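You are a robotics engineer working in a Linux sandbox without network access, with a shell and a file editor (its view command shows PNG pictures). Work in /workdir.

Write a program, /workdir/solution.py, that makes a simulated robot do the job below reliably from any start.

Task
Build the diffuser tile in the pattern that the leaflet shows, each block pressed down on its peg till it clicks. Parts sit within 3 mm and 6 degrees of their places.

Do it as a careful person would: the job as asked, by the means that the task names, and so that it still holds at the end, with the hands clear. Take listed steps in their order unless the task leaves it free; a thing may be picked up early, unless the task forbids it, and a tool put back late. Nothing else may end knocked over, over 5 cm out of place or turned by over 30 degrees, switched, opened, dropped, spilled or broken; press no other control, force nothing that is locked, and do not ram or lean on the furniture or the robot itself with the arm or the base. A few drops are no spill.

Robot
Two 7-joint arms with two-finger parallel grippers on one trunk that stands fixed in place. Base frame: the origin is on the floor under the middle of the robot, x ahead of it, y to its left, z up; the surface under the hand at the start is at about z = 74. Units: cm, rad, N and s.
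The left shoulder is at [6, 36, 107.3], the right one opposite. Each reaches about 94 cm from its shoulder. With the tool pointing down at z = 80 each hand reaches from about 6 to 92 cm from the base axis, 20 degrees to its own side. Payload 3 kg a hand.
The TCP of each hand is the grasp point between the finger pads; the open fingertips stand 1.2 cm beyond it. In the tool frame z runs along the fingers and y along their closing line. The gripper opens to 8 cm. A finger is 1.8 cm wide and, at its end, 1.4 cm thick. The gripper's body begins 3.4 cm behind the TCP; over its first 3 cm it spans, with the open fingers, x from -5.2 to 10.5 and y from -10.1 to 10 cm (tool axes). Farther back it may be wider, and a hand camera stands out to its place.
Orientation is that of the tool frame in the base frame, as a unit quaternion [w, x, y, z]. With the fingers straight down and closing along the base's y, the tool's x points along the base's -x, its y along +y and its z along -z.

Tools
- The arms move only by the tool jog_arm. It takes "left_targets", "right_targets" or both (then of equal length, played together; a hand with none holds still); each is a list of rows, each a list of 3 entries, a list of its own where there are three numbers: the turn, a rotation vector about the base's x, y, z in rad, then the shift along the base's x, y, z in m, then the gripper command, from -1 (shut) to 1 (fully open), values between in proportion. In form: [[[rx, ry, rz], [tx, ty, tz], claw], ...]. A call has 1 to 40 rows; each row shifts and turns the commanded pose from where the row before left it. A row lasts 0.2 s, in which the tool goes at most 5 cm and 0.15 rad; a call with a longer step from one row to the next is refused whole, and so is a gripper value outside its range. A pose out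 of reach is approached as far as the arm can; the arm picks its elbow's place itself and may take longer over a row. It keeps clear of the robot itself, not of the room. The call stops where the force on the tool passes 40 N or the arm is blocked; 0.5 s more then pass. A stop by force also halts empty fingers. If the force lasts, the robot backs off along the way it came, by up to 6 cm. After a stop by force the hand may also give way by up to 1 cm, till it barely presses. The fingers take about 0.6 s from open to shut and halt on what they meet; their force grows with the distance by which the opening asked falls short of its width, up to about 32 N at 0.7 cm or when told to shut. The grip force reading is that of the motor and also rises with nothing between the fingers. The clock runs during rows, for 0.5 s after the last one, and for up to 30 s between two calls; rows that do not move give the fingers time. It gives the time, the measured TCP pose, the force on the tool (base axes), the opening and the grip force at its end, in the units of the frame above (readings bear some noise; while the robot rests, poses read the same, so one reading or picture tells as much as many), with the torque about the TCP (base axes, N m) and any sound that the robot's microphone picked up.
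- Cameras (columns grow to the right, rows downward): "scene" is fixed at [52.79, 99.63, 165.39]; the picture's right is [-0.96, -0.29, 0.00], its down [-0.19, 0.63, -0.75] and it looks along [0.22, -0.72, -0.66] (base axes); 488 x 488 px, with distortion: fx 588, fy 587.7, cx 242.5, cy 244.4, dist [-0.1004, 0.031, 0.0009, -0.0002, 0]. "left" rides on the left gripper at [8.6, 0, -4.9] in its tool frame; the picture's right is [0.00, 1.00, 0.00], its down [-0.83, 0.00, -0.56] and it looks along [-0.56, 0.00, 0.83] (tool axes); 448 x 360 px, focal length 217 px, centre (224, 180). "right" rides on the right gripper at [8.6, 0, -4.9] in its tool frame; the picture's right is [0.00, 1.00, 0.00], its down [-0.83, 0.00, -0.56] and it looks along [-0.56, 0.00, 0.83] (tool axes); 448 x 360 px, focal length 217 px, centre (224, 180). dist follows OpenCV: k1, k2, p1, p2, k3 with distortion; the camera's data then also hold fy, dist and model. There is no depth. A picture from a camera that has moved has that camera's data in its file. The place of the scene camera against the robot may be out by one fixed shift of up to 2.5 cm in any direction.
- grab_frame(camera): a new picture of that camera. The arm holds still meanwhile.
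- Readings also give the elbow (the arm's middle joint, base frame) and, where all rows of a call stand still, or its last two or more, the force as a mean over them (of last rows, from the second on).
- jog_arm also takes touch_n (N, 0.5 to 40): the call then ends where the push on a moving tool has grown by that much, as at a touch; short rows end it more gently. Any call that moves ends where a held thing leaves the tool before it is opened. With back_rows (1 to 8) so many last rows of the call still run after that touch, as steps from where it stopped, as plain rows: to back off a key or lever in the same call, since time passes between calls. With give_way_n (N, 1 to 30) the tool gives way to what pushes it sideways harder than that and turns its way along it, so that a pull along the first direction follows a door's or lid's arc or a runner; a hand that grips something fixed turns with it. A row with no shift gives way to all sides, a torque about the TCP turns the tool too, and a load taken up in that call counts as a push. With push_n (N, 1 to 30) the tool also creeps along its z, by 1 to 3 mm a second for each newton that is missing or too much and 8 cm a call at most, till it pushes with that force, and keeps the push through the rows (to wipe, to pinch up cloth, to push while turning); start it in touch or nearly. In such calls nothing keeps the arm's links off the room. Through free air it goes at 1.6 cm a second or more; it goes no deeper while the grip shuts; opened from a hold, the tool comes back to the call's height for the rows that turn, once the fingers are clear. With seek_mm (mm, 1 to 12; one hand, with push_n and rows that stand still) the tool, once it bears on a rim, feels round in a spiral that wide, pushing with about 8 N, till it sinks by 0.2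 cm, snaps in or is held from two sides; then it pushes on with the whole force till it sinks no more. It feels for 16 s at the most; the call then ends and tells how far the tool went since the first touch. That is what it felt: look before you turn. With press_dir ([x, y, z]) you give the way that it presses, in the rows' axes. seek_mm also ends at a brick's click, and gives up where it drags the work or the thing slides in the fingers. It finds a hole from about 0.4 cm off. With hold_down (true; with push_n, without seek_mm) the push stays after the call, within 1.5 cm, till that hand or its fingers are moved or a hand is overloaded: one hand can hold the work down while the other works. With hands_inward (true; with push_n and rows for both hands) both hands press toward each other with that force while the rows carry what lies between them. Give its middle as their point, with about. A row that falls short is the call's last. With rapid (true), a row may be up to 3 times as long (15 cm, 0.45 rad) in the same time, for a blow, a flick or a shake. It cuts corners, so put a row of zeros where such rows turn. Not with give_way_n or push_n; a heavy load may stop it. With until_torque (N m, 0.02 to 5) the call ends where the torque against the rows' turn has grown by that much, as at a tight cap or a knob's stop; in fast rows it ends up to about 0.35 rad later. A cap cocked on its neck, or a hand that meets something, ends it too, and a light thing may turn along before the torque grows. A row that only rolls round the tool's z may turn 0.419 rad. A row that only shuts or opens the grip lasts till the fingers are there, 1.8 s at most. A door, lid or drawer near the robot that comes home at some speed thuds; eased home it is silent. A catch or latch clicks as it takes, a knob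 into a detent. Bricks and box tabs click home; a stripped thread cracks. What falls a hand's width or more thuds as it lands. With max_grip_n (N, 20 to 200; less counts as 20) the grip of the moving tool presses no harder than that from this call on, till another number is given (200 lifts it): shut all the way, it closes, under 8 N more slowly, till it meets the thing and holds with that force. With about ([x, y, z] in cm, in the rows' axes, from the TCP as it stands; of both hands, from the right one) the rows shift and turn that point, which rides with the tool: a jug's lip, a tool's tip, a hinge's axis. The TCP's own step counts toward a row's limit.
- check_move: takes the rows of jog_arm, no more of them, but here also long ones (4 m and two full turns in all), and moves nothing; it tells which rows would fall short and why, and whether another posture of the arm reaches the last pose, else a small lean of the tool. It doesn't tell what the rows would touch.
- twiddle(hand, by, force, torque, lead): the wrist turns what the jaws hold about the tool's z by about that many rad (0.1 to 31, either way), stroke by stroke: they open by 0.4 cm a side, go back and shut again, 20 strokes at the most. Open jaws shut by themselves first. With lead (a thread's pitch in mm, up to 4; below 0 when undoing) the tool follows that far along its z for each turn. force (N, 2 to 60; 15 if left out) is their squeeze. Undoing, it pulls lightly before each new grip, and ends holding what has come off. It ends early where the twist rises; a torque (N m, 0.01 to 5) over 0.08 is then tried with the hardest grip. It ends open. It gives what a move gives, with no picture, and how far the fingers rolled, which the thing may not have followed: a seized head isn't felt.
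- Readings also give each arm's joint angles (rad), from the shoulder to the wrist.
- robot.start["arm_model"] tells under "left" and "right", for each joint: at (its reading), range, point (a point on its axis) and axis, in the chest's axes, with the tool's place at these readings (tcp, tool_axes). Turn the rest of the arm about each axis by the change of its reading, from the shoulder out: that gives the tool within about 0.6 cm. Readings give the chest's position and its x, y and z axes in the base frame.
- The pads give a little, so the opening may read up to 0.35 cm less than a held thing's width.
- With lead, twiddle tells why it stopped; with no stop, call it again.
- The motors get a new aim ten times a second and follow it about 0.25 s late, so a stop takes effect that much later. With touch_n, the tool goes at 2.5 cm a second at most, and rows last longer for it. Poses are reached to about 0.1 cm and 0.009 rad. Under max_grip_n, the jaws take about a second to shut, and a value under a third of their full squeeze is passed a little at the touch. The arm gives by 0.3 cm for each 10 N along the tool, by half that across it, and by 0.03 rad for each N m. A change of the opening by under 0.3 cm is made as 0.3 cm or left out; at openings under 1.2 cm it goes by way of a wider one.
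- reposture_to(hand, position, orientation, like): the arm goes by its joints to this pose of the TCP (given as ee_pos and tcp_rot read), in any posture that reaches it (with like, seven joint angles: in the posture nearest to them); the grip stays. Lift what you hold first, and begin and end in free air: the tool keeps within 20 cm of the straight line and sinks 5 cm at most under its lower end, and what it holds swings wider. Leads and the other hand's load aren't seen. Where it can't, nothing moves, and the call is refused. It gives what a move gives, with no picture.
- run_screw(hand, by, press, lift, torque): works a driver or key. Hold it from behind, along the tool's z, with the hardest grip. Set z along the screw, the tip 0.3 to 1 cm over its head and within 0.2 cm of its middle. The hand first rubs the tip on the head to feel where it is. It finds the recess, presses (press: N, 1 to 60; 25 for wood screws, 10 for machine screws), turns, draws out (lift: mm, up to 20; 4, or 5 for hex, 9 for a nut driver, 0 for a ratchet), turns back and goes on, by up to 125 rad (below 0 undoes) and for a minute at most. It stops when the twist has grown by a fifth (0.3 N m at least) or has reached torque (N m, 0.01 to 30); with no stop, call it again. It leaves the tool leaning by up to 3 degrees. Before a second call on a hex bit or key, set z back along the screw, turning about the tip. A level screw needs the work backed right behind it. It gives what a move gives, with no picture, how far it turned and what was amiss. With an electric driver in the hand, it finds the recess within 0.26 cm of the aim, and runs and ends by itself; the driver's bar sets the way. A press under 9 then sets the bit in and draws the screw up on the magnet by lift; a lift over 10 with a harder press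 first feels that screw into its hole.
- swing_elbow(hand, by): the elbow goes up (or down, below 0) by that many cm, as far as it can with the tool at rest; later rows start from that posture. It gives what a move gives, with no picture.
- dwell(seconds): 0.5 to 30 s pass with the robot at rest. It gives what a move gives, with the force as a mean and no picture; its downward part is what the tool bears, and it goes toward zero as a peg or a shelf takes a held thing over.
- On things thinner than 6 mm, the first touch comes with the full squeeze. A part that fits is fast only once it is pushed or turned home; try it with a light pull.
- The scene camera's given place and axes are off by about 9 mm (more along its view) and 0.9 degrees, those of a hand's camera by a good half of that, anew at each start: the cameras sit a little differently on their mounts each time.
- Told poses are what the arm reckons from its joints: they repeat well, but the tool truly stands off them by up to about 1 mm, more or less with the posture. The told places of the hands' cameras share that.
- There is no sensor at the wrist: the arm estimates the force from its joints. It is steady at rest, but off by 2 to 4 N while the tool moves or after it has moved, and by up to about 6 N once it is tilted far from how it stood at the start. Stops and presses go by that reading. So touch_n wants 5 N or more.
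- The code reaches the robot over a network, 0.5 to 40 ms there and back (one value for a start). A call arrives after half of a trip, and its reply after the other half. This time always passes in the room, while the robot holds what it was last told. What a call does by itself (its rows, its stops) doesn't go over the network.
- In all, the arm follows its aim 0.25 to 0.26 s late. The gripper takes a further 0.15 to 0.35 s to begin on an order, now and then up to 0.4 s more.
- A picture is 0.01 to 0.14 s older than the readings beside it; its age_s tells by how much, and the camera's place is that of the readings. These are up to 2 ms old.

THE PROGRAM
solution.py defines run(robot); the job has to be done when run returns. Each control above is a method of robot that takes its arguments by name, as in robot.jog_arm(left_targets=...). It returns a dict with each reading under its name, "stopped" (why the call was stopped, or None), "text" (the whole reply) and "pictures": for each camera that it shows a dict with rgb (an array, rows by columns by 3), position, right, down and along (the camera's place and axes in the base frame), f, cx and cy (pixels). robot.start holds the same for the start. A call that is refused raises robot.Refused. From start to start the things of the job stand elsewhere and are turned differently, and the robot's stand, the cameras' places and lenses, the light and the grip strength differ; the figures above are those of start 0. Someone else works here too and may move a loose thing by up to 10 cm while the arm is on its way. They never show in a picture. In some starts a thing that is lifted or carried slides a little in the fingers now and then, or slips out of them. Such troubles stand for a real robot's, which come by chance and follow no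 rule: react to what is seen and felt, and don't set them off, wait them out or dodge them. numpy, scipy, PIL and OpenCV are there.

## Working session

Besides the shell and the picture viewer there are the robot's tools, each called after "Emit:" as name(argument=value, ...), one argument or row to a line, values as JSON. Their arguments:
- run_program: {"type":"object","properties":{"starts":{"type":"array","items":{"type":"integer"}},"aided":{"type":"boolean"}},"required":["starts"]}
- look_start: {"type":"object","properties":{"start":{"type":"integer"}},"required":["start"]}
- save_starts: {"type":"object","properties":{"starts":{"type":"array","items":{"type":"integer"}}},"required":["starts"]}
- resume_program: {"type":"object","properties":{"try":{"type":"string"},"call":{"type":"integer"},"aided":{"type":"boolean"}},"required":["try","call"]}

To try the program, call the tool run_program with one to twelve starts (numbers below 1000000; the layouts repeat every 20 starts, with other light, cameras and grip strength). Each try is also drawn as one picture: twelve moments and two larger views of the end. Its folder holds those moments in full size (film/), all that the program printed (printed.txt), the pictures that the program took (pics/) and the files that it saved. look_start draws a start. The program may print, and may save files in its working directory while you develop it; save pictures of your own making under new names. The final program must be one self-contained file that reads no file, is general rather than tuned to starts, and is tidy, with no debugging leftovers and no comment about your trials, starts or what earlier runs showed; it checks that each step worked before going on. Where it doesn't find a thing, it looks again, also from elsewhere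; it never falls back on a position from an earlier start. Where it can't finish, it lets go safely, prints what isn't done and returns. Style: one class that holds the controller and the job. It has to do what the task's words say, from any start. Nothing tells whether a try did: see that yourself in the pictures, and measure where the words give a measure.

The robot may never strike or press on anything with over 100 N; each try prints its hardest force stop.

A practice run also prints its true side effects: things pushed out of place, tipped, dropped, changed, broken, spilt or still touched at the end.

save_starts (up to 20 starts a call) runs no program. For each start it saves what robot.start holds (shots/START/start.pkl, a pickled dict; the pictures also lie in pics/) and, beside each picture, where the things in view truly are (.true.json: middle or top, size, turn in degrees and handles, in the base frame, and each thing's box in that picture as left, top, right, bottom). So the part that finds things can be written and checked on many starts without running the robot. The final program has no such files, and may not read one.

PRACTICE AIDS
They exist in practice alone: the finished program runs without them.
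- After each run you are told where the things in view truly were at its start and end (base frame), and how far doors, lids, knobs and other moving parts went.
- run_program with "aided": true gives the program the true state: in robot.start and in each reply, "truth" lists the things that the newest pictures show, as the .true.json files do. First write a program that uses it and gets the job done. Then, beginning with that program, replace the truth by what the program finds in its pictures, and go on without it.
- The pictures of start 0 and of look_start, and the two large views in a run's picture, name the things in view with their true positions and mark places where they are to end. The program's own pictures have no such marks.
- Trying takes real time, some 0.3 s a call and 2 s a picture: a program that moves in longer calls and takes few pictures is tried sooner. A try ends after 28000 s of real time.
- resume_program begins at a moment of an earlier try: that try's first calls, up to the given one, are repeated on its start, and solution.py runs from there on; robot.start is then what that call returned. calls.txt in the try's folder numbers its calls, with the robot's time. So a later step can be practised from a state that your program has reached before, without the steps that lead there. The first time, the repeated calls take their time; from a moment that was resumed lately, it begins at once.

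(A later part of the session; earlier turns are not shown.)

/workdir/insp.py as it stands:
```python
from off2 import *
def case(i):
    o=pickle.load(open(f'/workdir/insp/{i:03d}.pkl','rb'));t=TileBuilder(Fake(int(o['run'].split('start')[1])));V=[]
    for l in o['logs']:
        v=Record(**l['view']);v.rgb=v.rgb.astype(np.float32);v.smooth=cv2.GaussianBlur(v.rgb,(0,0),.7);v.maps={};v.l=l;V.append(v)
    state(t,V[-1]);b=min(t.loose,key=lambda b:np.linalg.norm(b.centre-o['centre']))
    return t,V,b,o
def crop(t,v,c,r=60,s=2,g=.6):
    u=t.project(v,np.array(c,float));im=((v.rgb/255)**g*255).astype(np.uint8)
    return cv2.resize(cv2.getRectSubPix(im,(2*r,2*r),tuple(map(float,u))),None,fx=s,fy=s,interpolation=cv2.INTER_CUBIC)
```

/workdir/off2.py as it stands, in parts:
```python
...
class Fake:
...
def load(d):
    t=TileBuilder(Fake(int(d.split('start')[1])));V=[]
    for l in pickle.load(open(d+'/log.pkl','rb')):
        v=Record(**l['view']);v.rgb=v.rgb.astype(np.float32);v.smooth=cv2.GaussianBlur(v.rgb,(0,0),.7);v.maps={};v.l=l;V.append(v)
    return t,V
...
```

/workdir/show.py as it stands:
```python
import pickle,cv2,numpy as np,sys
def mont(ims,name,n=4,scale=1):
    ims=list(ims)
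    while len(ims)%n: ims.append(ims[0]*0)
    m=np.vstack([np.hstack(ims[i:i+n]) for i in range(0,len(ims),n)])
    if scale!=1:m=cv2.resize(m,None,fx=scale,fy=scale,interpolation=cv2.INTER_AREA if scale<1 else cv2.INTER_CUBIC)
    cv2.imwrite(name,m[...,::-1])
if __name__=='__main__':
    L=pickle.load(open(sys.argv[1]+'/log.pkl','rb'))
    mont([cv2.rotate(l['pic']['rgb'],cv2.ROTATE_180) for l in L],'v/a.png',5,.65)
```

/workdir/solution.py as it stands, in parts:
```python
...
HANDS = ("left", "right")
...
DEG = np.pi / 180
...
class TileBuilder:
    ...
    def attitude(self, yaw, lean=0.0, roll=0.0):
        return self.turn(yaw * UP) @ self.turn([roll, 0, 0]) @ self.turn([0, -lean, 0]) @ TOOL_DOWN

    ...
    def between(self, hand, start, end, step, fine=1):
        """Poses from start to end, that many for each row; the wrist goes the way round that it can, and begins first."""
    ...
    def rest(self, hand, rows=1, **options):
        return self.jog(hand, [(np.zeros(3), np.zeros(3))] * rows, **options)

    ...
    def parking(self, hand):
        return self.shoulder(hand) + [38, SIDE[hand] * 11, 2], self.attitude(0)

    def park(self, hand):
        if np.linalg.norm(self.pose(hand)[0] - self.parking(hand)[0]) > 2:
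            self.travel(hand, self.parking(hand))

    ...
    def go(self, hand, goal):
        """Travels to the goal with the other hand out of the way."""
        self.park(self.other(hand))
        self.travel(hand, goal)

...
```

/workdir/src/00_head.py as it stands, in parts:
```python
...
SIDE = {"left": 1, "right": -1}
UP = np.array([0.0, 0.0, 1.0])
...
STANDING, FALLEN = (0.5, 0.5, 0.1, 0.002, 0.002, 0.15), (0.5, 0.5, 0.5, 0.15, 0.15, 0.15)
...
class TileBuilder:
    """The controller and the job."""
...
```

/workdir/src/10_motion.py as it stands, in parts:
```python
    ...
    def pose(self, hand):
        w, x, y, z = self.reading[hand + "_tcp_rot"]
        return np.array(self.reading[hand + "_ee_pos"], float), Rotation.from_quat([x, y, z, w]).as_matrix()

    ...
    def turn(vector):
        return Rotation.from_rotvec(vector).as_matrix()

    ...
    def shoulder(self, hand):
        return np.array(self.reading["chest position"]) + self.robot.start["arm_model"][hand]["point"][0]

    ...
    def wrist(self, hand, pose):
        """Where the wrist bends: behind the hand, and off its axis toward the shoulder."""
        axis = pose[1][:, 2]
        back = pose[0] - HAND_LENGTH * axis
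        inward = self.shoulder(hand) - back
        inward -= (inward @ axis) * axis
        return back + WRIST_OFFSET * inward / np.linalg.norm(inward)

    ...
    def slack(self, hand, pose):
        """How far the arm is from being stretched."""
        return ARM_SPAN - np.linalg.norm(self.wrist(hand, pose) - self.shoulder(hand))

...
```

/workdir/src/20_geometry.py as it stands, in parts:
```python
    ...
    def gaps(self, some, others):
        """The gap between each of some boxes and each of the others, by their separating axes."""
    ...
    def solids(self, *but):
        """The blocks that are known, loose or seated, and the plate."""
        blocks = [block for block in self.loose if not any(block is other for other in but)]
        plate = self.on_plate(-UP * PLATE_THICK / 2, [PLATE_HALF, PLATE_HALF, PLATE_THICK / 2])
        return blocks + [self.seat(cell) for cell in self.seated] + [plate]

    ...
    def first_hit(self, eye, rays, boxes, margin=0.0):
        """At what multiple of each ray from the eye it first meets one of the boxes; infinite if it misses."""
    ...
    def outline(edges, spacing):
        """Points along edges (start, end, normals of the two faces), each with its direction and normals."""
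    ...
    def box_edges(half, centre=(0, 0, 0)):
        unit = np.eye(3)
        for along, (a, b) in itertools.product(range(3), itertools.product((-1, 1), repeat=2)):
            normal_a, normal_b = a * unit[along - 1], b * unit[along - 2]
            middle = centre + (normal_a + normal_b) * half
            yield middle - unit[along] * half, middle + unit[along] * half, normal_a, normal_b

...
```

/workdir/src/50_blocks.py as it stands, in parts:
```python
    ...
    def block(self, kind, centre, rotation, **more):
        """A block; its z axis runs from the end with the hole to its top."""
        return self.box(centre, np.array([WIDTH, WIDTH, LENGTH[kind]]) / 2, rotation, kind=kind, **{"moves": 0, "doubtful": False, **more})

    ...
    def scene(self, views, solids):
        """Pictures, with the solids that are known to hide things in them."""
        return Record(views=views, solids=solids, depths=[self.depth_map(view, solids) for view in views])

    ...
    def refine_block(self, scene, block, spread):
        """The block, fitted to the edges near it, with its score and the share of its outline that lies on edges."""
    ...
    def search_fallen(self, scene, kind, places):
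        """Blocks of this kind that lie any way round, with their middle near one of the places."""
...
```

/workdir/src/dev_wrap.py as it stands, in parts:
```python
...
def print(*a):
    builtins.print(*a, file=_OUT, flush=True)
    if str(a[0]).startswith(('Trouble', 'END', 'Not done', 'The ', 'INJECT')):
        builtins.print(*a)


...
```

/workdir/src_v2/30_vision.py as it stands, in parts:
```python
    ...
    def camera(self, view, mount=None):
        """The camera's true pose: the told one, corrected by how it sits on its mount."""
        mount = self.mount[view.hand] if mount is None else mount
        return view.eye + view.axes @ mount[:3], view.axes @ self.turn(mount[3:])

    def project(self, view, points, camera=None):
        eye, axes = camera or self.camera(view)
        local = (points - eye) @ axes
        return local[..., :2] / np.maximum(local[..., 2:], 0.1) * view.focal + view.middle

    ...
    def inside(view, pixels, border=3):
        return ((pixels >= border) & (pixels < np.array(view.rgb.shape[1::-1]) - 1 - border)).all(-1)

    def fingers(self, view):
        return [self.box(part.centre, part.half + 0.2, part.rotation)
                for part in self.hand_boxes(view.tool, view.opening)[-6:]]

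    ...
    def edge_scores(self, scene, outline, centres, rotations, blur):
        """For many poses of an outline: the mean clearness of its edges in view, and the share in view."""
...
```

View /workdir/v/a.png

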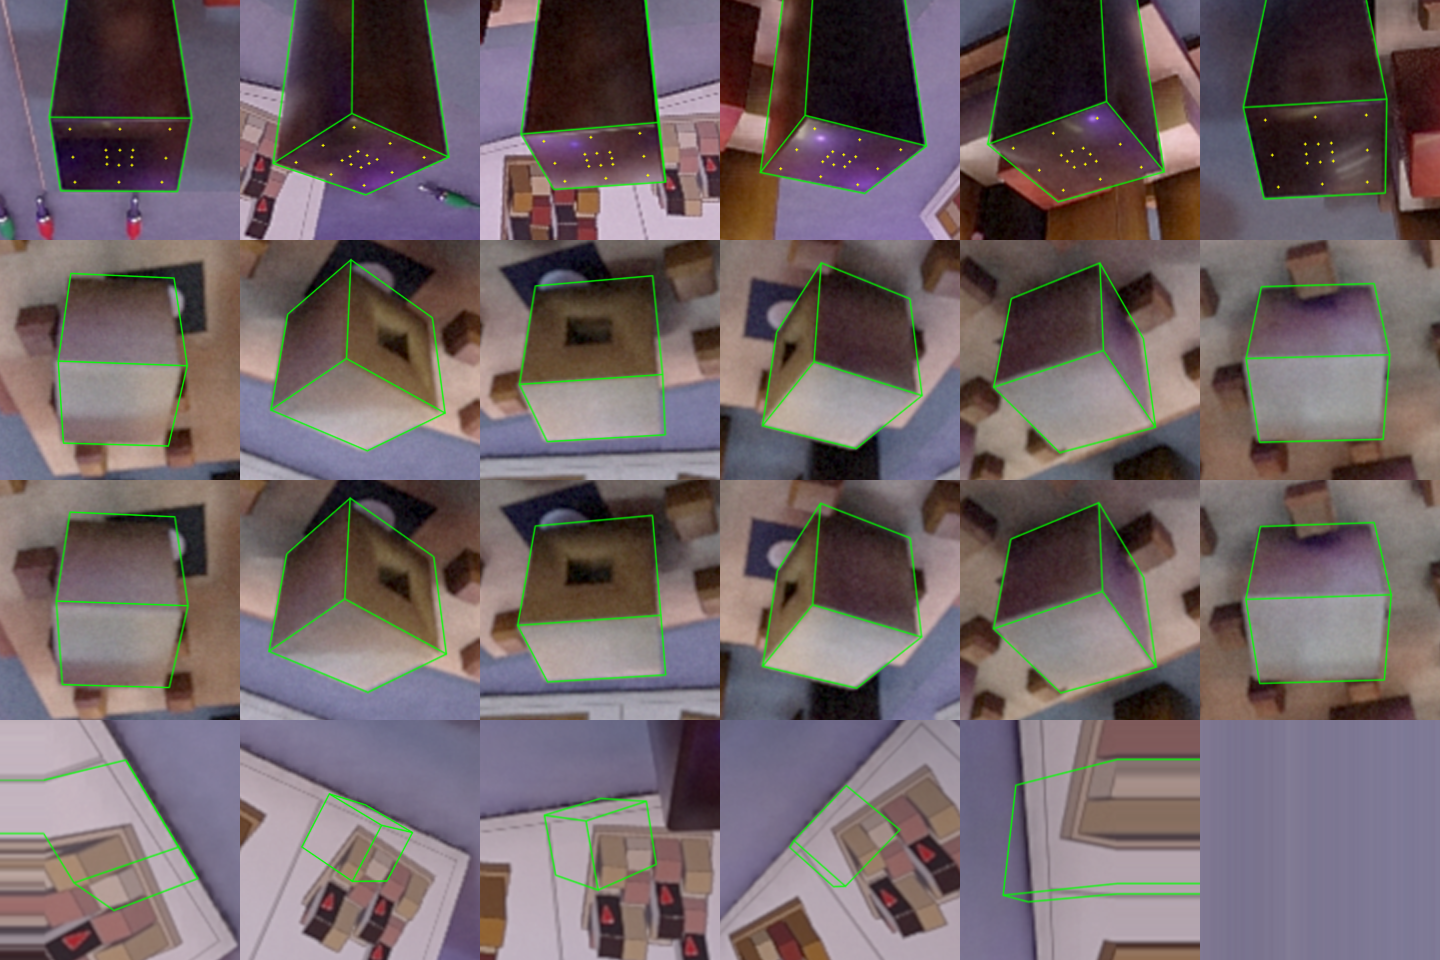

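```bash
cd /workdir && cat > t25.py <<'E'
from insp import *
import re
lo,hi=int(sys.argv[1]),int(sys.argv[2])
for i in range(lo,129,hi):
    t,V,b,o=case(i)
    m=re.search(r'<\w+ \[([^\]]*)\] yaw\S+ z\[([^\]]*)\]',o['result'])
    sc=t.scene(V,t.solids(b))
    found=t.search_fallen(sc,b.kind,b.centre+np.mgrid[-3:4,-3:4,-3:4].reshape(3,-1).T)+[t.refine_block(sc,b,FALLEN)]
    f=max(found,key=lambda f:f.score)
    per=[t.refine_block(Record(views=[v],solids=sc.solids,depths=[d]),f,(.1,.1,.1,.01,.01,.01)) for v,d in zip(V,sc.depths)]
    # false candidates: with the block known
    fs=[]
    if o['truth']:
        sc2=t.scene(V,sc.solids+[f])
        for k in (b.kind,):
            g=t.search_fallen(sc2,k,b.centre+np.mgrid[-7:8,-7:8,-3:4].reshape(3,-1).T)
            g=[x for x in g if t.gaps([x],sc2.solids).min()>-.5]
            if g:
                g=max(g,key=lambda f:f.score);pg=[t.refine_block(Record(views=[v],solids=sc2.solids,depths=[d]),g,(.1,.1,.1,.01,.01,.01)) for v,d in zip(V,sc2.depths)]
                fs=[g.score,g.support,np.mean([p.support for p in pg]),np.median([p.support for p in pg])]
    pickle.dump(f,open(f'insp/f{i:03d}.pkl','wb'))
    print(i,b.kind,bool(o['truth']),np.array([f.score,f.support,np.mean([p.support for p in per]),np.median([p.support for p in per])]),'false',np.array(fs),flush=True)
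E
(OMP_NUM_THREADS=1 timeout 570 python t25.py 0 2 > o0 &  OMP_NUM_THREADS=1 timeout 570 python t25.py 1 2 > o1; wait); cat o0 o1 | sort -n | cut -c1-90
```

```text
0 birch True [0.31 0.8  0.95 0.96] false [0.1  0.22 0.29 0.33]
1 birch True [0.26 0.66 0.78 0.78] false []
2 birch True [0.28 0.78 0.95 0.95] false [0.22 0.43 0.4  0.44]
3 oak True [0.42 0.7  0.83 0.84] false []
4 birch True [0.3  0.8  0.78 0.87] false []
5 birch True [0.29 0.74 0.89 0.88] false []
6 oak True [0.4  0.73 0.92 0.91] false [0.14 0.26 0.43 0.39]
7 oak True [0.36 0.71 0.92 0.92] false []
8 oak True [0.5  0.77 0.92 0.95] false []
9 oak True [0.39 0.73 0.87 0.86] false [0.11 0.21 0.25 0.25]
10 oak True [0.46 0.78 0.98 0.99] false []
11 oak True [0.3  0.71 0.93 0.93] false [0.13 0.26 0.41 0.44]
12 oak True [0.48 0.7  0.96 0.97] false []
13 oak True [0.35 0.65 0.95 0.96] false [0.09 0.19 0.23 0.2 ]
14 cedar True [0.43 0.61 0.89 0.87] false []
15 cedar True [0.41 0.76 0.93 0.94] false []
16 birch True [0.32 0.82 0.97 0.96] false []
17 birch True [0.33 0.83 0.93 0.93] false []
18 birch True [0.27 0.73 0.93 0.92] false []
19 oak True [0.33 0.66 0.85 0.82] false []
20 oak True [0.45 0.83 0.9  0.93] false [0.14 0.27 0.29 0.3 ]
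21 oak True [0.36 0.57 0.83 0.82] false [0.11 0.22 0.28 0.25]
22 birch True [0.29 0.67 0.86 0.85] false []
23 cedar True [0.44 0.61 0.89 0.88] false []
24 birch True [0.27 0.66 0.87 0.9 ] false []
25 cedar True [0.43 0.59 0.87 0.86] false []
26 cedar True [0.5  0.65 0.92 0.93] false []
27 cedar True [0.49 0.66 0.93 0.92] false []
28 cedar True [0.46 0.68 0.9  0.91] false []
29 birch True [0.32 0.78 0.92 0.96] false []
30 oak True [0.34 0.85 0.93 0.93] false []
31 oak True [0.39 0.83 0.94 0.95] false []
32 oak True [0.38 0.78 0.88 0.88] false [0.13 0.4  0.47 0.46]
33 oak True [0.38 0.75 0.92 0.93] false [0.12 0.3  0.35 0.39]
34 oak True [0.46 0.89 0.85 0.91] false []
35 birch True [0.32 0.81 0.95 0.96] false []
36 birch True [0.19 0.26 0.25 0.27] false []
37 birch True [0.18 0.41 0.76 0.78] false []
38 birch True [0.19 0.46 0.8  0.82] false []
39 birch True [0.29 0.58 0.94 0.94] false [0.12 0.2  0.26 0.23]
40 birch True [0.26 0.6  0.93 0.93] false [0.13 0.27 0.28 0.29]
41 birch True [0.26 0.62 0.9  0.89] false []
42 cedar True [0.49 0.68 0.91 0.92] false []
43 oak True [0.46 0.75 0.92 0.91] false []
44 oak True [0.44 0.54 0.95 0.96] false [0.09 0.17 0.23 0.2 ]
45 oak True [0.38 0.62 0.96 0.97] false []
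46 oak True [0.47 0.76 0.95 0.96] false []
47 oak True [0.38 0.6  0.92 0.92] false []
48 oak True [0.34 0.68 0.92 0.91] false []
49 oak False [0.15 0.34 0.37 0.35] false []
50 oak False [0.16 0.3  0.38 0.32] false []
51 oak False [0.16 0.41 0.45 0.42] false []
52 oak False [0.14 0.38 0.4  0.39] false []
53 oak False [0.13 0.27 0.37 0.37] false []
54 birch True [0.28 0.77 0.92 0.93] false []
55 cedar True [0.45 0.72 0.9  0.9 ] false []
56 birch True [0.33 0.79 0.95 0.95] false []
57 cedar True [0.45 0.77 0.93 0.94] false []
58 cedar True [0.44 0.76 0.92 0.9 ] false []
59 cedar True [0.43 0.73 0.92 0.91] false []
60 cedar True [0.42 0.75 0.93 0.94] false []
61 cedar True [0.44 0.78 0.92 0.93] false []
62 cedar True [0.42 0.76 0.92 0.9 ] false []
63 oak True [0.45 0.81 0.93 0.93] false []
64 oak True [0.37 0.77 0.94 0.92] false []
65 walnut True [0.46 0.71 0.88 0.88] false []
66 walnut True [0.44 0.75 0.89 0.87] false []
67 walnut True [0.47 0.73 0.91 0.89] false []
68 walnut True [0.48 0.67 0.89 0.88] false []
69 walnut True [0.47 0.69 0.92 0.92] false []
70 walnut True [0.49 0.7  0.89 0.93] false [0.1  0.24 0.29 0.29]
71 walnut True [0.48 0.74 0.91 0.89] false []
72 walnut True [0.48 0.72 0.9  0.94] false []
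73 walnut True [0.47 0.68 0.88 0.89] false [0.1  0.23 0.27 0.27]
74 walnut True [0.48 0.69 0.89 0.88] false []
75 walnut True [0.48 0.75 0.88 0.88] false []
76 walnut True [0.47 0.71 0.93 0.93] false []
77 walnut True [0.46 0.72 0.91 0.91] false [0.11 0.22 0.16 0.15]
78 birch True [0.27 0.87 0.97 0.97] false [0.13 0.23 0.23 0.2 ]
79 birch True [0.24 0.83 0.93 0.94] false [0.14 0.35 0.31 0.36]
80 birch True [0.25 0.8  0.93 0.91] false [0.15 0.35 0.3  0.31]
81 birch True [0.27 0.74 0.92 0.93] false [0.16 0.37 0.33 0.37]
82 birch True [0.25 0.78 0.9  0.92] false [0.13 0.29 0.33 0.38]
83 cedar True [0.5  0.67 0.9  0.9 ] false []
84 cedar True [0.44 0.84 0.92 0.91] false []
85 birch True [0.34 0.87 0.97 0.98] false [0.16 0.27 0.27 0.27]
86 birch True [0.29 0.79 0.94 0.94] false [0.16 0.41 0.46 0.44]
87 birch True [0.29 0.78 0.89 0.9 ] false []
88 oak True [0.47 0.78 0.91 0.91] false []
89 oak True [0.44 0.84 0.95 0.95] false []
90 oak True [0.38 0.73 0.9  0.91] false []
91 walnut True [0.46 0.78 0.92 0.93] false []
92 walnut True [0.44 0.69 0.86 0.85] false [0.14 0.23 0.27 0.26]
93 walnut True [0.45 0.66 0.88 0.89] false []
94 walnut True [0.47 0.67 0.93 0.94] false []
95 walnut True [0.45 0.71 0.88 0.86] false []
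96 walnut True [0.48 0.67 0.93 0.93] false []
97 walnut True [0.44 0.66 0.87 0.87] false []
98 walnut True [0.48 0.64 0.89 0.89] false []
99 walnut True [0.46 0.66 0.9  0.92] false [0.09 0.25 0.31 0.3 ]
100 walnut False [0.41 0.79 0.88 0.93] false []
101 walnut True [0.46 0.66 0.9  0.9 ] false []
102 walnut True [0.48 0.61 0.92 0.93] false []
103 birch True [0.3  0.84 0.93 0.93] false []
104 cedar True [0.43 0.72 0.93 0.94] false []
105 birch True [0.33 0.81 0.95 0.96] false []
106 birch True [0.32 0.86 0.94 0.95] false []
107 cedar True [0.47 0.7  0.92 0.91] false [0.1  0.25 0.29 0.28]
108 oak True [0.46 0.8  0.95 0.96] false []
109 oak True [0.46 0.75 0.94 0.95] false []
110 oak True [0.37 0.75 0.92 0.93] false []
111 cedar True [0.5  0.73 0.86 0.9 ] false []
112 cedar True [0.45 0.66 0.94 0.93] false []
113 oak True [0.35 0.73 0.86 0.89] false []
114 birch True [0.31 0.81 0.94 0.94] false []
115 birch True [0.28 0.76 0.9  0.88] false [0.12 0.24 0.28 0.3 ]
116 birch False [0.27 0.32 0.28 0.28] false []
117 birch True [0.26 0.77 0.86 0.86] false [0.13 0.27 0.28 0.26]
118 birch True [0.23 0.71 0.89 0.9 ] false [0.07 0.09 0.12 0.1 ]
119 birch True [0.23 0.73 0.89 0.89] false [0.1  0.15 0.13 0.15]
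120 birch True [0.23 0.72 0.87 0.87] false [0.09 0.23 0.27 0.29]
121 birch True [0.25 0.72 0.88 0.88] false [0.09 0.26 0.31 0.32]
122 cedar True [0.29 0.9  0.78 0.91] false []
```

```bash
cd /workdir && cat > t26.py <<'E'
from insp import *
import os
for i in range(129):
    if not os.path.exists(f'insp/f{i:03d}.pkl'): continue
    t,V,b,o=case(i)
    if not o['truth'] or i==36: continue
    f=pickle.load(open(f'insp/f{i:03d}.pkl','rb'))
    sc=t.scene(V,t.solids(b));out=[]
    for axis in np.eye(3) if b.kind=='birch' else [UP]:
        g=t.refine_block(sc,t.block(b.kind,f.centre,f.rotation@t.turn(np.cross(axis,UP)*np.pi/2)),FALLEN)
        for flip in (0,np.pi):
            rot=g.rotation@t.turn([flip,0,0])
            edges=[(a,e,-UP,-UP) for a,e,_,_ in t.box_edges(np.array([.75,.75,1]),UP*(1-g.half[2])) if max(a[2],e[2])<-g.half[2]+.01]
            ol=t.outline(edges,.25)
            s,sh=t.edge_scores(sc,ol,g.centre[None],rot[None],2)
            out.append('%.2f/%.1f'%(s[0],sh[0])+('^' if rot[2,2]>.9 else 'v' if rot[2,2]<-.9 else '-'))
    print(i,b.kind[0],o['truth'].get('tilt'),' '.join(out),flush=True)
E
python t26.py | awk '{printf "%s | ", $0} NR%3==0{print ""}'
```

```text
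0 b 0 0.26/3.0- 0.29/3.0- 0.09/4.0- 0.36/2.0- 0.00/0.0^ 0.03/6.0v | 1 b 49 0.17/3.0- 0.21/3.0- 0.00/0.0- 0.09/6.0- 0.00/0.0- 0.08/4.0- | 2 b 0 0.26/2.0- 0.21/3.0- 0.41/3.0- 0.24/3.0- 0.00/0.0^ 0.04/6.0v | 
3 o 86 0.27/1.0- 0.30/1.8- | 4 b 0 0.28/2.0- 0.29/3.0- 0.34/3.0- 0.42/2.0- 0.00/0.0^ 0.04/5.2v | 5 b 0 0.28/2.0- 0.32/3.0- 0.35/3.0- 0.36/3.0- 0.00/0.0^ 0.05/6.0v | 
6 o 0 0.00/0.0^ 0.10/6.0v | 7 o 180 0.00/0.0^ 0.69/6.0v | 8 o 90 0.54/3.0- 0.13/1.0- | 
9 o 0 0.00/0.0^ 0.10/6.0v | 10 o 90 0.14/1.0- 0.52/2.0- | 11 o 0 0.00/0.0^ 0.16/6.0v | 
12 o 90 0.18/2.0- 0.54/2.0- | 13 o 0 0.00/0.0^ 0.14/6.0v | 14 c 0 0.00/0.0^ 0.09/6.0v | 
15 c 0 0.00/0.0^ 0.07/6.0v | 16 b 0 0.20/4.0- 0.26/2.0- 0.24/3.0- 0.34/3.0- 0.00/0.0^ 0.06/6.0v | 17 b 0 0.49/3.0- 0.25/3.0- 0.18/2.0- 0.22/2.0- 0.00/0.0^ 0.07/6.0v | 
18 b 11 0.25/3.0- 0.22/3.0- 0.15/2.0- 0.37/3.0- 0.00/0.0^ 0.09/6.0v | 19 o 0 0.00/0.0^ 0.12/6.0v | 20 o 97 0.52/2.0- 0.21/2.0- | 
21 o 0 0.00/0.0^ 0.12/6.0v | 22 b 0 0.18/2.0- 0.29/3.0- 0.37/3.0- 0.17/3.0- 0.00/0.0^ 0.07/6.0v | 23 c 0 0.00/0.0^ 0.11/6.0v | 
24 b 0 0.18/2.0- 0.32/3.0- 0.36/3.0- 0.15/3.0- 0.00/0.0^ 0.07/6.0v | 25 c 111 0.41/2.0- 0.60/3.0- | 26 c 90 0.51/3.0- 0.36/2.0- | 
27 c 90 0.53/3.0- 0.48/3.0- | 28 c 0 0.00/0.0^ 0.08/6.0v | 29 b 0 0.47/3.0- 0.23/3.0- 0.19/2.0- 0.18/2.0- 0.00/0.0^ 0.05/6.0v | 
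30 o 0 0.00/0.0^ 0.13/6.0v | 31 o 90 0.53/2.0- 0.25/2.0- | 32 o 0 0.00/0.0^ 0.17/6.0v | 
33 o 0 0.00/0.0^ 0.18/6.0v | 34 o 79 0.33/2.7- 0.54/1.9- | 35 b 0 0.27/2.0- 0.21/2.0- 0.30/3.0- 0.22/3.0- 0.00/0.0^ 0.08/6.0v | 
37 b 90 0.20/2.0- 0.22/2.0- 0.09/6.0v 0.00/0.0^ 0.53/3.0- 0.22/2.0- | 38 b 90 0.25/2.0- 0.25/3.0- 0.09/6.0v 0.00/0.0^ 0.23/2.0- 0.51/3.0- | 39 b 0 0.28/2.0- 0.30/3.0- 0.44/3.0- 0.22/3.0- 0.00/0.0^ 0.05/6.0v | 
40 b 0 0.16/2.0- 0.28/2.0- 0.24/3.0- 0.47/3.0- 0.00/0.0^ 0.06/6.0v | 41 b 0 0.27/4.0- 0.23/2.0- 0.29/3.0- 0.33/2.8- 0.00/0.0^ 0.03/6.0v | 42 c 0 0.00/0.0^ 0.10/6.0v | 
43 o 90 0.52/2.0- 0.34/3.0- | 44 o 90 0.52/2.0- 0.29/3.0- | 45 o 180 0.00/0.0^ 0.68/6.0v | 
46 o 90 0.24/2.0- 0.62/3.0- | 47 o 0 0.00/0.0^ 0.14/6.0v | 48 o 0 0.00/0.0^ 0.13/6.0v | 
54 b 0 0.19/2.0- 0.20/4.0- 0.27/2.8- 0.49/3.0- 0.00/0.0^ 0.04/6.0v | 55 c 0 0.00/0.0^ 0.10/6.0v | 56 b 0 0.26/3.0- 0.28/3.0- 0.23/2.0- 0.20/2.0- 0.00/0.0^ 0.06/6.0v | 
57 c 90 0.37/3.0- 0.47/2.0- | 58 c 90 0.33/3.0- 0.59/3.0- | 59 c 0 0.00/0.0^ 0.11/6.0v | 
60 c 90 0.15/2.0- 0.42/2.0- | 61 c 90 0.15/2.0- 0.53/2.0- | 62 c 0 0.00/0.0^ 0.11/6.0v | 
63 o 60 0.13/3.0- 0.00/0.0- | 64 o 0 0.00/0.0^ 0.14/6.0v | 65 w 77 0.51/3.0- 0.37/1.0- | 
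66 w 90 0.21/2.0- 0.56/2.0- | 67 w 180 0.00/0.0^ 0.67/6.0v | 68 w 90 0.61/3.0- 0.38/2.0- | 
69 w 0 0.00/0.0^ 0.23/6.0v | 70 w 90 0.23/2.0- 0.53/2.0- | 71 w 0 0.00/0.0^ 0.24/6.0v | 
72 w 90 0.55/2.0- 0.20/2.0- | 73 w 90 0.20/2.0- 0.55/2.0- | 74 w 0 0.00/0.0^ 0.23/6.0v | 
75 w 90 0.55/2.0- 0.43/3.0- | 76 w 180 0.00/0.0^ 0.66/6.0v | 77 w 90 0.44/2.0- 0.36/2.0- | 
78 b 180 0.26/3.0- 0.28/2.5- 0.30/3.0- 0.26/1.9- 0.00/0.0^ 0.68/6.0v | 79 b 180 0.30/3.0- 0.47/3.0- 0.22/3.0- 0.25/2.0- 0.00/0.0^ 0.66/6.0v | 80 b 90 0.04/6.0v 0.00/0.0^ 0.19/2.0- 0.23/3.0- 0.58/3.0- 0.22/3.0- | 
81 b 0 0.24/2.0- 0.24/3.0- 0.28/3.0- 0.45/3.0- 0.00/0.0^ 0.05/6.0v | 82 b 0 0.25/2.0- 0.15/3.0- 0.24/3.0- 0.29/3.0- 0.00/0.0^ 0.03/6.0v | 83 c 0 0.00/0.0^ 0.11/6.0v | 
84 c 0 0.00/0.0^ 0.11/6.0v | 85 b 0 0.15/4.0- 0.32/2.0- 0.35/3.0- 0.31/3.0- 0.00/0.0^ 0.04/6.0v | 86 b 0 0.27/3.0- 0.21/3.0- 0.23/2.0- 0.16/3.0- 0.00/0.0^ 0.04/6.0v | 
87 b 0 0.22/2.0- 0.18/4.0- 0.29/3.0- 0.45/3.0- 0.00/0.0^ 0.05/6.0v | 88 o 90 0.41/1.0- 0.35/3.0- | 89 o 90 0.36/3.0- 0.54/2.0- | 
90 o 0 0.00/0.0^ 0.10/6.0v | 91 w 0 0.00/0.0^ 0.21/6.0v | 92 w 90 0.17/2.0- 0.58/2.0- | 
93 w 0 0.00/0.0^ 0.18/6.0v | 94 w 90 0.40/1.0- 0.42/3.0- | 95 w 180 0.00/0.0^ 0.65/6.0v | 
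96 w 90 0.08/1.0- 0.61/3.0- | 97 w 0 0.00/0.0^ 0.16/6.0v | 98 w 90 0.41/3.0- 0.40/1.0- | 
99 w 90 0.20/2.0- 0.55/2.0- | 101 w 0 0.00/0.0^ 0.19/6.0v | 102 w 90 0.42/3.0- 0.38/1.0- | 
103 b 0 0.30/2.8- 0.49/3.0- 0.18/4.0- 0.22/2.0- 0.00/0.0^ 0.03/6.0v | 104 c 0 0.00/0.0^ 0.10/6.0v | 105 b 0 0.21/2.0- 0.18/2.0- 0.25/3.0- 0.28/3.0- 0.00/0.0^ 0.06/6.0v | 
106 b 0 0.46/3.0- 0.24/3.0- 0.21/2.0- 0.19/2.0- 0.00/0.0^ 0.07/6.0v | 107 c 0 0.00/0.0^ 0.09/6.0v | 108 o 90 0.32/3.0- 0.63/3.0- | 
109 o 90 0.54/3.0- 0.17/1.0- | 110 o 0 0.00/0.0^ 0.10/6.0v | 111 c 21 0.00/0.0^ 0.11/6.0v | 
112 c 0 0.00/0.0^ 0.08/6.0v | 113 o 0 0.00/0.0^ 0.09/6.0v | 114 b 0 0.24/3.0- 0.30/3.0- 0.25/2.0- 0.12/4.0- 0.00/0.0^ 0.04/6.0v | 
115 b 0 0.24/3.0- 0.21/3.0- 0.20/2.0- 0.10/4.0- 0.00/0.0^ 0.04/6.0v | 117 b 90 0.23/3.0- 0.35/3.0- 0.04/6.0v 0.00/0.0^ 0.44/2.0- 0.29/3.0- | 118 b 90 0.05/6.0v 0.00/0.0^ 0.15/3.0- 0.28/3.0- 0.19/2.0- 0.59/4.0- | 
119 b 90 0.22/3.0- 0.13/2.0- 0.06/6.0v 0.00/0.0^ 0.54/3.0- 0.32/3.0- | 120 b 90 0.17/2.0- 0.22/3.0- 0.05/6.0v 0.00/0.0^ 0.32/3.0- 0.54/3.0- | 121 b 0 0.16/4.0- 0.26/2.0- 0.22/3.0- 0.38/3.0- 0.00/0.0^ 0.05/6.0v | 
122 c 90 0.09/0.7- 0.35/1.0- | 
```

```bash
cd /workdir && cat > t26.py <<'E'
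from insp import *
import os
ring = np.array([(x, y, 0) for x, y in itertools.product((-1,-.5, 0,.5, 1), repeat=2) if max(abs(x),abs(y))==1 and abs(x)!=abs(y)])
R=[]
for i in range(129):
    if not os.path.exists(f'insp/f{i:03d}.pkl'): continue
    t,V,b,o=case(i)
    if not o['truth'] or i==36: continue
    f=pickle.load(open(f'insp/f{i:03d}.pkl','rb'))
    sc=t.scene(V,t.solids(b));out=[]
    for axis in np.eye(3) if b.kind=='birch' else [UP]:
        g=t.refine_block(sc,t.block(b.kind,f.centre,f.rotation@t.turn(np.cross(axis,UP)*np.pi/2)),FALLEN)
        for flip in (0,np.pi):
            rot=g.rotation@t.turn([flip,0,0]);vals=[]
            for view in V:
                eye=t.camera(view)[0]
                points=g.centre+(np.vstack([.45*ring,1.0*ring,1.55*ring])-UP*g.half[2])@rot.T
                pixels,sight=t.project(view,points),points-eye
                facing=sight[0]@rot[:,2]/np.linalg.norm(sight[0])
                if facing>.3 and t.inside(view,pixels).all() and t.first_hit(eye,sight,t.fingers(view)+sc.solids).min()>1:
                    L=np.log(cv2.remap(view.smooth,np.float32(pixels)[None],None,cv2.INTER_LINEAR)[0]+6).reshape(3,-1,3)
                    d=np.linalg.norm(np.diff(L,axis=0),axis=2)
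                    vals.append((round(float(facing),2),round(float(np.median(d[0]-d[1])),2)))
            out.append((rot[2,2],vals))
    R.append((i,b.kind,o['truth'].get('tilt'),out))
pickle.dump(R,open('holes.pkl','wb'))
for i,k,tilt,out in R:
    if tilt not in (0,) or k=='walnut' or max([v for z,vals in out for f,v in vals]+[0])>.15:
        print(i,k[0],tilt,' | '.join(('^' if z>.9 else 'v' if z<-.9 else '-')+' '.join('%d'%(100*v) for f,v in vals) for z,vals in out))
E
python t26.py | awk '{printf "%-72s", $0} NR%2==0{print ""}'
```

```text
0 b 0 --12 | --2 4 | --19 -28 | -21 | ^ | v0 2 0 -1 1 0                 1 b 49 --11 | --13 -9 | - | --6 7 3 -6 | - | -13 -2                     
2 b 0 -4 17 | --17 -10 | --3 | --22 -12 2 | ^ | v-3 -1 -1 0 6 -2        3 o 86 - | -                                                            
4 b 0 -27 27 | --7 -1 | -1 -2 | -21 | ^ | v1 3 0 -2 0                   7 o 180 ^ | v327 248 336 336 377 266                                    
8 o 90 -109 | -7                                                        10 o 90 - | -47 113                                                     
12 o 90 --6 7 | -78                                                     13 o 0 ^ | v18 4 2 -7 -1 -3                                             
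17 b 0 -17 | --18 -16 -27 | --4 4 | --7 -28 | ^ | v-2 -2 2 2 0 2        18 b 11 -1 -4 | -13 -16 | --1 1 | -0 -9 | ^ | v1 4 1 1 -1 5             
20 o 97 -37 31 | -4                                                     25 c 111 - | -97 209                                                    
26 c 90 -111 | -1                                                       27 c 90 -125 | -2                                                       
29 b 0 -20 | --15 -9 -28 | --10 0 | --3 -14 | ^ | v4 3 1 0 2 2          31 o 90 -17 | -1 -10                                                    
33 o 0 ^ | v3 -8 -9 17 -3 -5                                            34 o 79 -1 | -                                                          
37 b 90 --13 -20 | -0 -14 | v-2 -4 -3 -7 -4 -3 | ^ | -95 104 | -11      38 b 90 --10 -3 | --22 -41 | v-2 4 -5 -3 -1 -2 | ^ | -7 | -88 119       
43 o 90 -18 | --2                                                       44 o 90 -56 | -1                                                        
45 o 180 ^ | v338 283 311 348 276 171                                   46 o 90 --6 | -100                                                      
57 c 90 --8 1 | -22                                                     58 c 90 --2 | -42                                                       
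60 c 90 -1 1 | -56 37                                                   61 c 90 --15 -9 | -57                                                   
63 o 60 -1 -1 9 | -                                                     65 w 77 --9 | -                                                         
66 w 90 --4 | -                                                         67 w 180 ^ | v259 297 190 49 182 250                                    
68 w 90 -69 | --3                                                       69 w 0 ^ | v7 -3 13 1 4 24                                              
70 w 90 -6 -4 | -81                                                     71 w 0 ^ | v3 3 18 -2 18 33                                             
72 w 90 -69 | --4 -1                                                    73 w 90 --3 2 | -69                                                     
74 w 0 ^ | v3 -7 11 -6 15 22                                            75 w 90 -83 | -1                                                        
76 w 180 ^ | v259 277 215 56 183 265                                    77 w 90 -51 | --3                                                       
78 b 180 -7 | --8 | --2 -8 | --9 | ^ | v300 301 305 363 333 219         79 b 180 --8 -36 -9 | -9 | --18 -13 | -20 10 | ^ | v303 276 281 408 319 247
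80 b 90 v0 -4 0 -3 2 -1 | ^ | -1 -8 | --8 -3 | -35 | --8 -7             85 b 0 --19 -17 | -12 18 | -5 | --14 | ^ | v0 1 -2 0 0 1                
88 o 90 -40 | --8                                                       89 o 90 --8 | -20                                                       
91 w 0 ^ | v-13 5 10 8 -6 -13                                           92 w 90 --1 3 | -                                                       
93 w 0 ^ | v-10 1 6 2 2 4                                               94 w 90 -90 | --8                                                       
95 w 180 ^ | v292 262 184 30 178 256                                    96 w 90 -3 | -78                                                        
97 w 0 ^ | v-2 -3 4 13 -15 4                                            98 w 90 -2 | -79                                                        
99 w 90 --11 | -                                                        101 w 0 ^ | v-11 -5 8 2 -6 6                                            
102 w 90 -2 | -74                                                       108 o 90 -6 | -98                                                       
109 o 90 -27 | -9                                                       111 c 21 ^ | v-1 2 2 9 0 -9                                             
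115 b 0 --3 | --2 1 | -17 10 | --9 -11 | ^ | v1 -3 -2 -3 -6 -6          117 b 90 -0 -1 | --8 2 | v4 4 -2 -2 -3 0 | ^ | --12 14 | --8 -7         
118 b 90 v-3 -3 -1 -1 3 -3 | ^ | --8 -2 | --1 | -3 12 | -106 229        119 b 90 --5 -4 | --25 -5 | v1 2 -4 -4 -3 4 | ^ | -187 41 | --5         
120 b 90 --19 -3 | --5 -1 | v3 2 -5 -5 -5 3 | ^ | --1 | -192 30         122 c 90 - | -                                                          
```

```bash
cd /workdir && cat > t27.py <<'E'
from off2 import *
t=TileBuilder(Fake(0))
rows=pickle.load(open('joints.pkl','rb'))
def angles(hand,pose):
    reach=t.wrist(hand,pose)-t.shoulder(hand);d=min(np.linalg.norm(reach),71.9);a,b=32.66,39.28
    el=np.arcsin(reach[2]/np.linalg.norm(reach))-np.arccos((d*d+b*b-a*a)/(2*d*b))-.212
    h=reach*[1,1,0];h/=np.linalg.norm(h);f=np.cos(el)*h+np.sin(el)*UP;n=np.cross(UP,h);ax=pose[1][:,2]
    j6=np.arccos(f@ax);j5=np.arctan2(ax@n,ax@np.cross(n,f));u=f@pose[1]
    j7=np.arctan2(-u[1],-u[0])
    return j5,j6,j7
def swivel(hand,pose,el):
    r=t.wrist(hand,pose)-t.shoulder(hand);r/=np.linalg.norm(r);n=np.cross(UP,r);n/=np.linalg.norm(n);e=el-t.shoulder(hand)
    return np.degrees(np.arctan2(e@n*SIDE[hand],e@np.cross(r,n)))
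A=[]
for s,n,h,p,M,q,el in rows:
    j=angles(h,(p,M));A.append((int(s),n,SIDE[h],np.degrees(np.arccos(-M[2,2])),*j,*q[4:],swivel(h,(p,M),el),t.slack(h,(p,M))))
A=np.array(A)
print(np.percentile(A[:,10],[1,5,25,50,75,95,99]))
for a in A[(A[:,3]>30)][::3]:print(a)
print()
for a in A[(A[:,0]==35)&(A[:,1]>258)]:print(a)
print('min j6 for lean<30', np.percentile(A[A[:,3]<30,5],[0,1,5]), 'max j5',np.percentile(abs(A[A[:,3]<30,4]),[95,99,100]))
E
python t27.py | cut -c1-130 | head -90
```

```text
[-83.91 -77.39 -60.95 -40.31  10.93  38.7   57.66]
[ 29.   143.     1.    33.45   0.62   1.2    2.5    0.92   1.32   1.87 -87.77   3.91]
[ 29.   159.     1.    54.93   1.79   0.63  -0.78  -0.43   0.1   -1.59 -42.36  12.42]
[ 29.   168.    -1.    50.05  -2.71   0.68  -3.03   2.36   0.46  -0.87 -81.02  27.96]
[ 30.   191.     1.    55.13   1.84   0.7   -0.64   0.99   0.21  -2.48 -79.31  14.13]
[ 30.   272.     1.    32.23  -0.62   1.14  -1.37   1.57   1.45  -1.46 -56.4    1.26]
[ 30.   288.     1.    54.77   1.82   0.64  -0.74   1.21   0.27  -2.79 -79.93  15.94]
[ 30.   297.    -1.    53.75  -2.63   0.74   0.14   0.4   -0.56  -2.65 -36.01  26.85]
[ 30.   312.     1.    35.04  -1.42   0.23  -1.75  -0.56   0.1   -0.12  29.25  13.3 ]
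[ 30.   321.     1.    35.11  -1.54   0.23  -1.88  -0.95   0.16   0.12  40.19  12.78]
[ 30.   350.    -1.    55.18  -2.64   0.77   0.12   0.01  -0.56  -2.08 -50.26  27.05]
[ 30.   365.    -1.    35.14   0.42   1.35   2.58   1.09   1.69  -2.82 -46.57   8.13]
[ 30.   394.    -1.    34.94   0.62   1.1    2.42   1.27   1.54  -2.62 -45.04  13.61]
[ 31.    61.     1.    35.23  -1.26   0.6   -2.31   1.62   1.08  -2.18 -37.7   22.77]
[ 32.   145.    -1.    35.32   1.02   0.64   1.9    1.51   1.04  -1.89 -36.99  13.32]
[ 32.   185.     1.    54.92   1.95   0.71  -0.52  -2.01   0.93  -0.9   24.34  15.55]
[ 32.   200.     1.    54.77   1.79   0.65  -0.75  -0.72   0.13  -1.39 -35.62  15.36]
[ 32.   209.    -1.    55.18  -2.66   0.77   0.13  -0.06  -0.57  -2.   -51.87  27.25]
[ 32.   224.    -1.    35.08   0.42   1.36   2.58   1.11   1.71  -2.83 -48.24   8.12]
[ 32.   241.     1.    34.99   1.91   0.11   2.06  -1.11   0.13   1.1   13.5   12.95]
[ 32.   270.    -1.    54.77  -2.56   0.79   0.13   2.31   0.39  -3.63 -96.14  26.88]
[ 32.   299.     1.    35.06   1.93   0.12   2.08  -1.71   0.52   1.23  44.18  12.99]
[ 33.   189.    -1.    55.28  -2.66   0.78   0.11   0.07  -0.57  -2.14 -49.93  26.69]
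[ 35.   148.     1.    54.93   2.08   0.73  -0.4    1.38   0.1   -2.85 -79.81  19.39]
[ 35.   195.    -1.    40.13   0.14   1.55  -0.17   0.89   1.83  -0.21 -56.05   7.51]
[ 35.   263.     1.    48.78  -1.45   0.67  -2.18   1.74   1.    -1.98 -30.71  12.65]

[ 35.   259.     1.     0.46  -0.01   0.86  -1.29   0.85   1.1   -1.78 -45.14  15.51]
[ 35.   260.     1.     0.11  -0.     0.82   0.12   1.1    1.2   -0.44 -59.03  13.27]
[ 35.   261.     1.     0.41  -0.01   1.09  -1.26   0.87   1.29  -1.62 -50.49   5.67]
[ 35.   262.     1.    27.92  -0.59   0.98  -1.73   1.18   1.28  -1.88 -37.76   8.3 ]
[ 35.   263.     1.    48.78  -1.45   0.67  -2.18   1.74   1.    -1.98 -30.71  12.65]
[ 35.   264.     1.    23.22   0.54   0.85  -1.35   1.06   1.07  -2.11 -78.53   6.93]
[ 35.   265.    -1.     8.13  -0.22   0.69  -1.98   0.98   1.     1.22 -55.08  20.04]
[ 35.   266.    -1.    13.74  -0.47   0.44  -1.37   0.97   0.65   0.34 -46.66  24.59]
[ 35.   267.    -1.    14.17  -0.03   0.23  -0.03   1.02   0.46  -0.7  -30.11  26.89]
[ 35.   268.    -1.    14.06   0.48   0.47   1.48   0.94   0.67  -1.69 -22.69  24.09]
[ 35.   269.    -1.     7.71   0.18   0.74   2.12   0.67   0.87  -2.4  -24.32  19.28]
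[ 35.   270.    -1.     0.49   0.01   0.64   3.07   0.5    0.71  -3.39 -20.49  20.84]
[ 35.   271.    -1.    34.87   2.91   0.35   3.03   2.     0.3   -1.74 -26.99  29.1 ]
[ 35.   272.    -1.    54.77  -2.66   0.78   0.11   0.1   -0.57  -2.18 -48.63  26.51]
min j6 for lean<30 [0.02 0.23 0.3 ] max j5 [0.47 0.65 2.83]/workdir/t27.py:16: RuntimeWarning: invalid value encountered in arccos
  j=angles(h,(p,M));A.append((int(s),n,SIDE[h],np.degrees(np.arccos(-M[2,2])),*j,*q[4:],swivel(h,(p,M),el),t.slack(h,(p,M))))
```

```bash
cd /workdir && cat src/[0-9]*.py > solution.py && cat >> solution.py <<'E'


def run(robot):
    import time
    np.set_printoptions(precision=2, suppress=True, linewidth=170)
    t = TileBuilder(robot)
    for h in HANDS:
        t.park(h)
    def chk(hand, way, show=False):
        poses = [t.pose(hand)]
        for w in way:
            poses += t.between(hand, poses[-1], w, 3.0)
        poses = [poses[k] for k in np.unique(np.linspace(0, len(poses) - 1, 41).round().astype(int))]
        rows = [[Rotation.from_matrix(b[1] @ a[1].T).as_rotvec().tolist(), ((b[0] - a[0]) / 100).tolist(), 1] for a, b in zip(poses, poses[1:])]
        t0 = time.time()
        r = robot.check_move(**{hand + "_targets": rows})
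        if show:
            print(list(r), r["stopped"], repr(r["text"]), time.time() - t0)
        return r["text"]
    p = np.array([64, -11.7, 80.0])
    chk("right", [(p + 10 * UP, t.attitude(0)), (p, t.attitude(0))], True)
    chk("right", [(p + 10 * UP, t.attitude(0)), (p, t.attitude(151 * DEG, 35 * DEG)), (p + 3 * UP, t.attitude(180 * DEG, -55 * DEG)), (p - UP, t.attitude(180 * DEG, -55 * DEG))], True)
    chk("right", [(np.array([120, -11.7, 80.0]), t.attitude(0))], True)
    print(t.reading["time_s"]); t.rest("right"); print(t.reading["time_s"], t.reading["right_joint angles"], t.reading["right_elbow"], t.reading["left_joint angles"], t.reading["left_elbow"])
    t.go("right", (p + 20 * UP, t.attitude(100 * DEG, 30 * DEG)))
    print(t.reading["right_joint angles"], t.reading["right_elbow"])
    t.park("right")
    print(t.reading["right_joint angles"], t.reading["right_elbow"])
    pos, rot = t.parking("right")
    r = robot.reposture_to(hand="right", position=pos.tolist(), orientation=[0, 0, 1, 0], like=robot.start["right_joint angles"])
    print(r["text"])
E

```

```text
(no output)
```

Emit:
run_program(
  starts=[0],
  aided=true,
)

```text
start 0: the program ran to its end; ended at 15 s after 9 calls; force stops 0; side effects: none; picture: runs/013_start0/film.png
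truly, at the start (base frame, cm): tall walnut block middle [82.5, 26.5, 81.1], turned -97.0 degrees; tall walnut block middle [82.5, -4.5, 81.1], turned -90.0 degrees; tall walnut block middle [82.5, 33.8, 81.1], turned -92.0 degrees; long oak block middle [82.5, -11.8, 79.8], turned -95.0 degrees; long oak block middle [73.5, 26.5, 79.8], turned -86.0 degrees; long oak block middle [73.5, -4.5, 79.8], turned -89.0 degrees; long oak block middle [73.5, 33.8, 79.8], turned -85.0 degrees; medium cedar block middle [73.5, -11.8, 78.6], turned -87.0 degrees; medium cedar block middle [73.5, 41.0, 78.6], turned -97.0 degrees; medium cedar block middle [73.5, -19.0, 78.6], turned -89.0 degrees; medium cedar block middle [64.5, 26.5, 78.6], turned -93.0 degrees; short birch block middle [64.5, -4.5, 77.3], turned -98.0 degrees; short birch block middle [64.5, 33.8, 77.3], turned -95.0 degrees; short birch block middle [64.5, -11.8, 77.3], turned -94.0 degrees; short birch block middle [64.5, 41.0, 77.3], turned -91.0 degrees; diffuser board middle [72.0, 11.0, 75.3], turned -90.0 degrees
truly, at the end (base frame, cm): tall walnut block middle [82.5, 26.5, 81.1], turned -97.0 degrees; tall walnut block middle [82.5, -4.5, 81.1], turned -90.0 degrees; tall walnut block middle [82.5, 33.8, 81.1], turned -92.0 degrees; long oak block middle [82.5, -11.8, 79.8], turned -95.0 degrees; long oak block middle [73.5, 26.5, 79.8], turned -86.0 degrees; long oak block middle [73.5, -4.5, 79.8], turned -89.0 degrees; long oak block middle [73.5, 33.8, 79.8], turned -85.0 degrees; medium cedar block middle [73.5, -11.8, 78.6], turned -87.0 degrees; medium cedar block middle [73.5, 41.0, 78.6], turned -97.0 degrees; medium cedar block middle [73.5, -19.0, 78.6], turned -89.0 degrees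; medium cedar block middle [64.5, 26.5, 78.6], turned -93.0 degrees; short birch block middle [64.5, -4.5, 77.3], turned -98.0 degrees; short birch block middle [64.5, 33.8, 77.3], turned -95.0 degrees; short birch block middle [64.5, -11.8, 77.3], turned -94.0 degrees; short birch block middle [64.5, 41.0, 77.3], turned -91.0 degrees
['stopped', 'text', 'every row is in reach', 'truth', 'pictures'] None 'every row is in reach' 0.08470964431762695
['stopped', 'text', 'every row is in reach', 'truth', 'pictures'] None 'every row is in reach' 0.1127164363861084
['stopped', 'text', 'right hand would fall short', 'truth', 'pictures'] None 'right hand would fall short: row 17, 18, 19, 20, 21, 22, 23, 24, 25, 26, 27, 28, 29, 30 (row 17: the arm is stretched; short by 1.3 cm and 0.0 rad; no clear posture reaches the last pose from here)' 0.4589560031890869
4.1
5.0 [-0.017, -0.501, -0.239, 2.501, -0.126, 1.133, -0.175] [-2.2, -37.79, 138.9] [-0.105, -0.494, -0.161, 2.503, -0.084, 1.127, -0.209] [-1.92, 36.51, 139.01]
[0.691, 0.333, -0.456, 1.885, 0.789, 1.061, -1.925] [21.69, -27.69, 134.71]
[0.408, -0.595, -0.613, 2.485, -0.351, 1.187, 0.024] [-3.29, -45.18, 137.21]
time_s: 14.7
left_ee_pos: [43.99, 47.02, 109.27]
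left_tcp_rot: [0.0, 0.0, 1.0, 0.0]
left_force: [-0.2, 0.5, -0.3]
left_wrist_torque: [-0.08, 0.11, 0.1]
left_width: 7.99
left_finger_force: 0.1
left_joint angles: [-0.105, -0.492, -0.161, 2.503, -0.084, 1.127, -0.209]
left_elbow: [-1.92, 36.51, 139.01]
right_ee_pos: [44.02, -47.02, 109.28]
right_tcp_rot: [-0.001, 0.003, 1.0, -0.002]
right_force: [-1.4, 0.0, -1.4]
right_wrist_torque: [-0.06, -0.23, 0.14]
right_width: 7.99
right_finger_force: 0.2
right_joint angles: [0.127, -0.52, -0.367, 2.498, -0.201, 1.145, -0.106]
right_elbow: [-2.58, -40.1, 138.5]
chest position: [0.01, 0.0, 107.29]
chest axes: [[1.0, 0.0, 0.0], [0.0, 1.0, -0.0001], [0.0, 0.0001, 1.0]]
```

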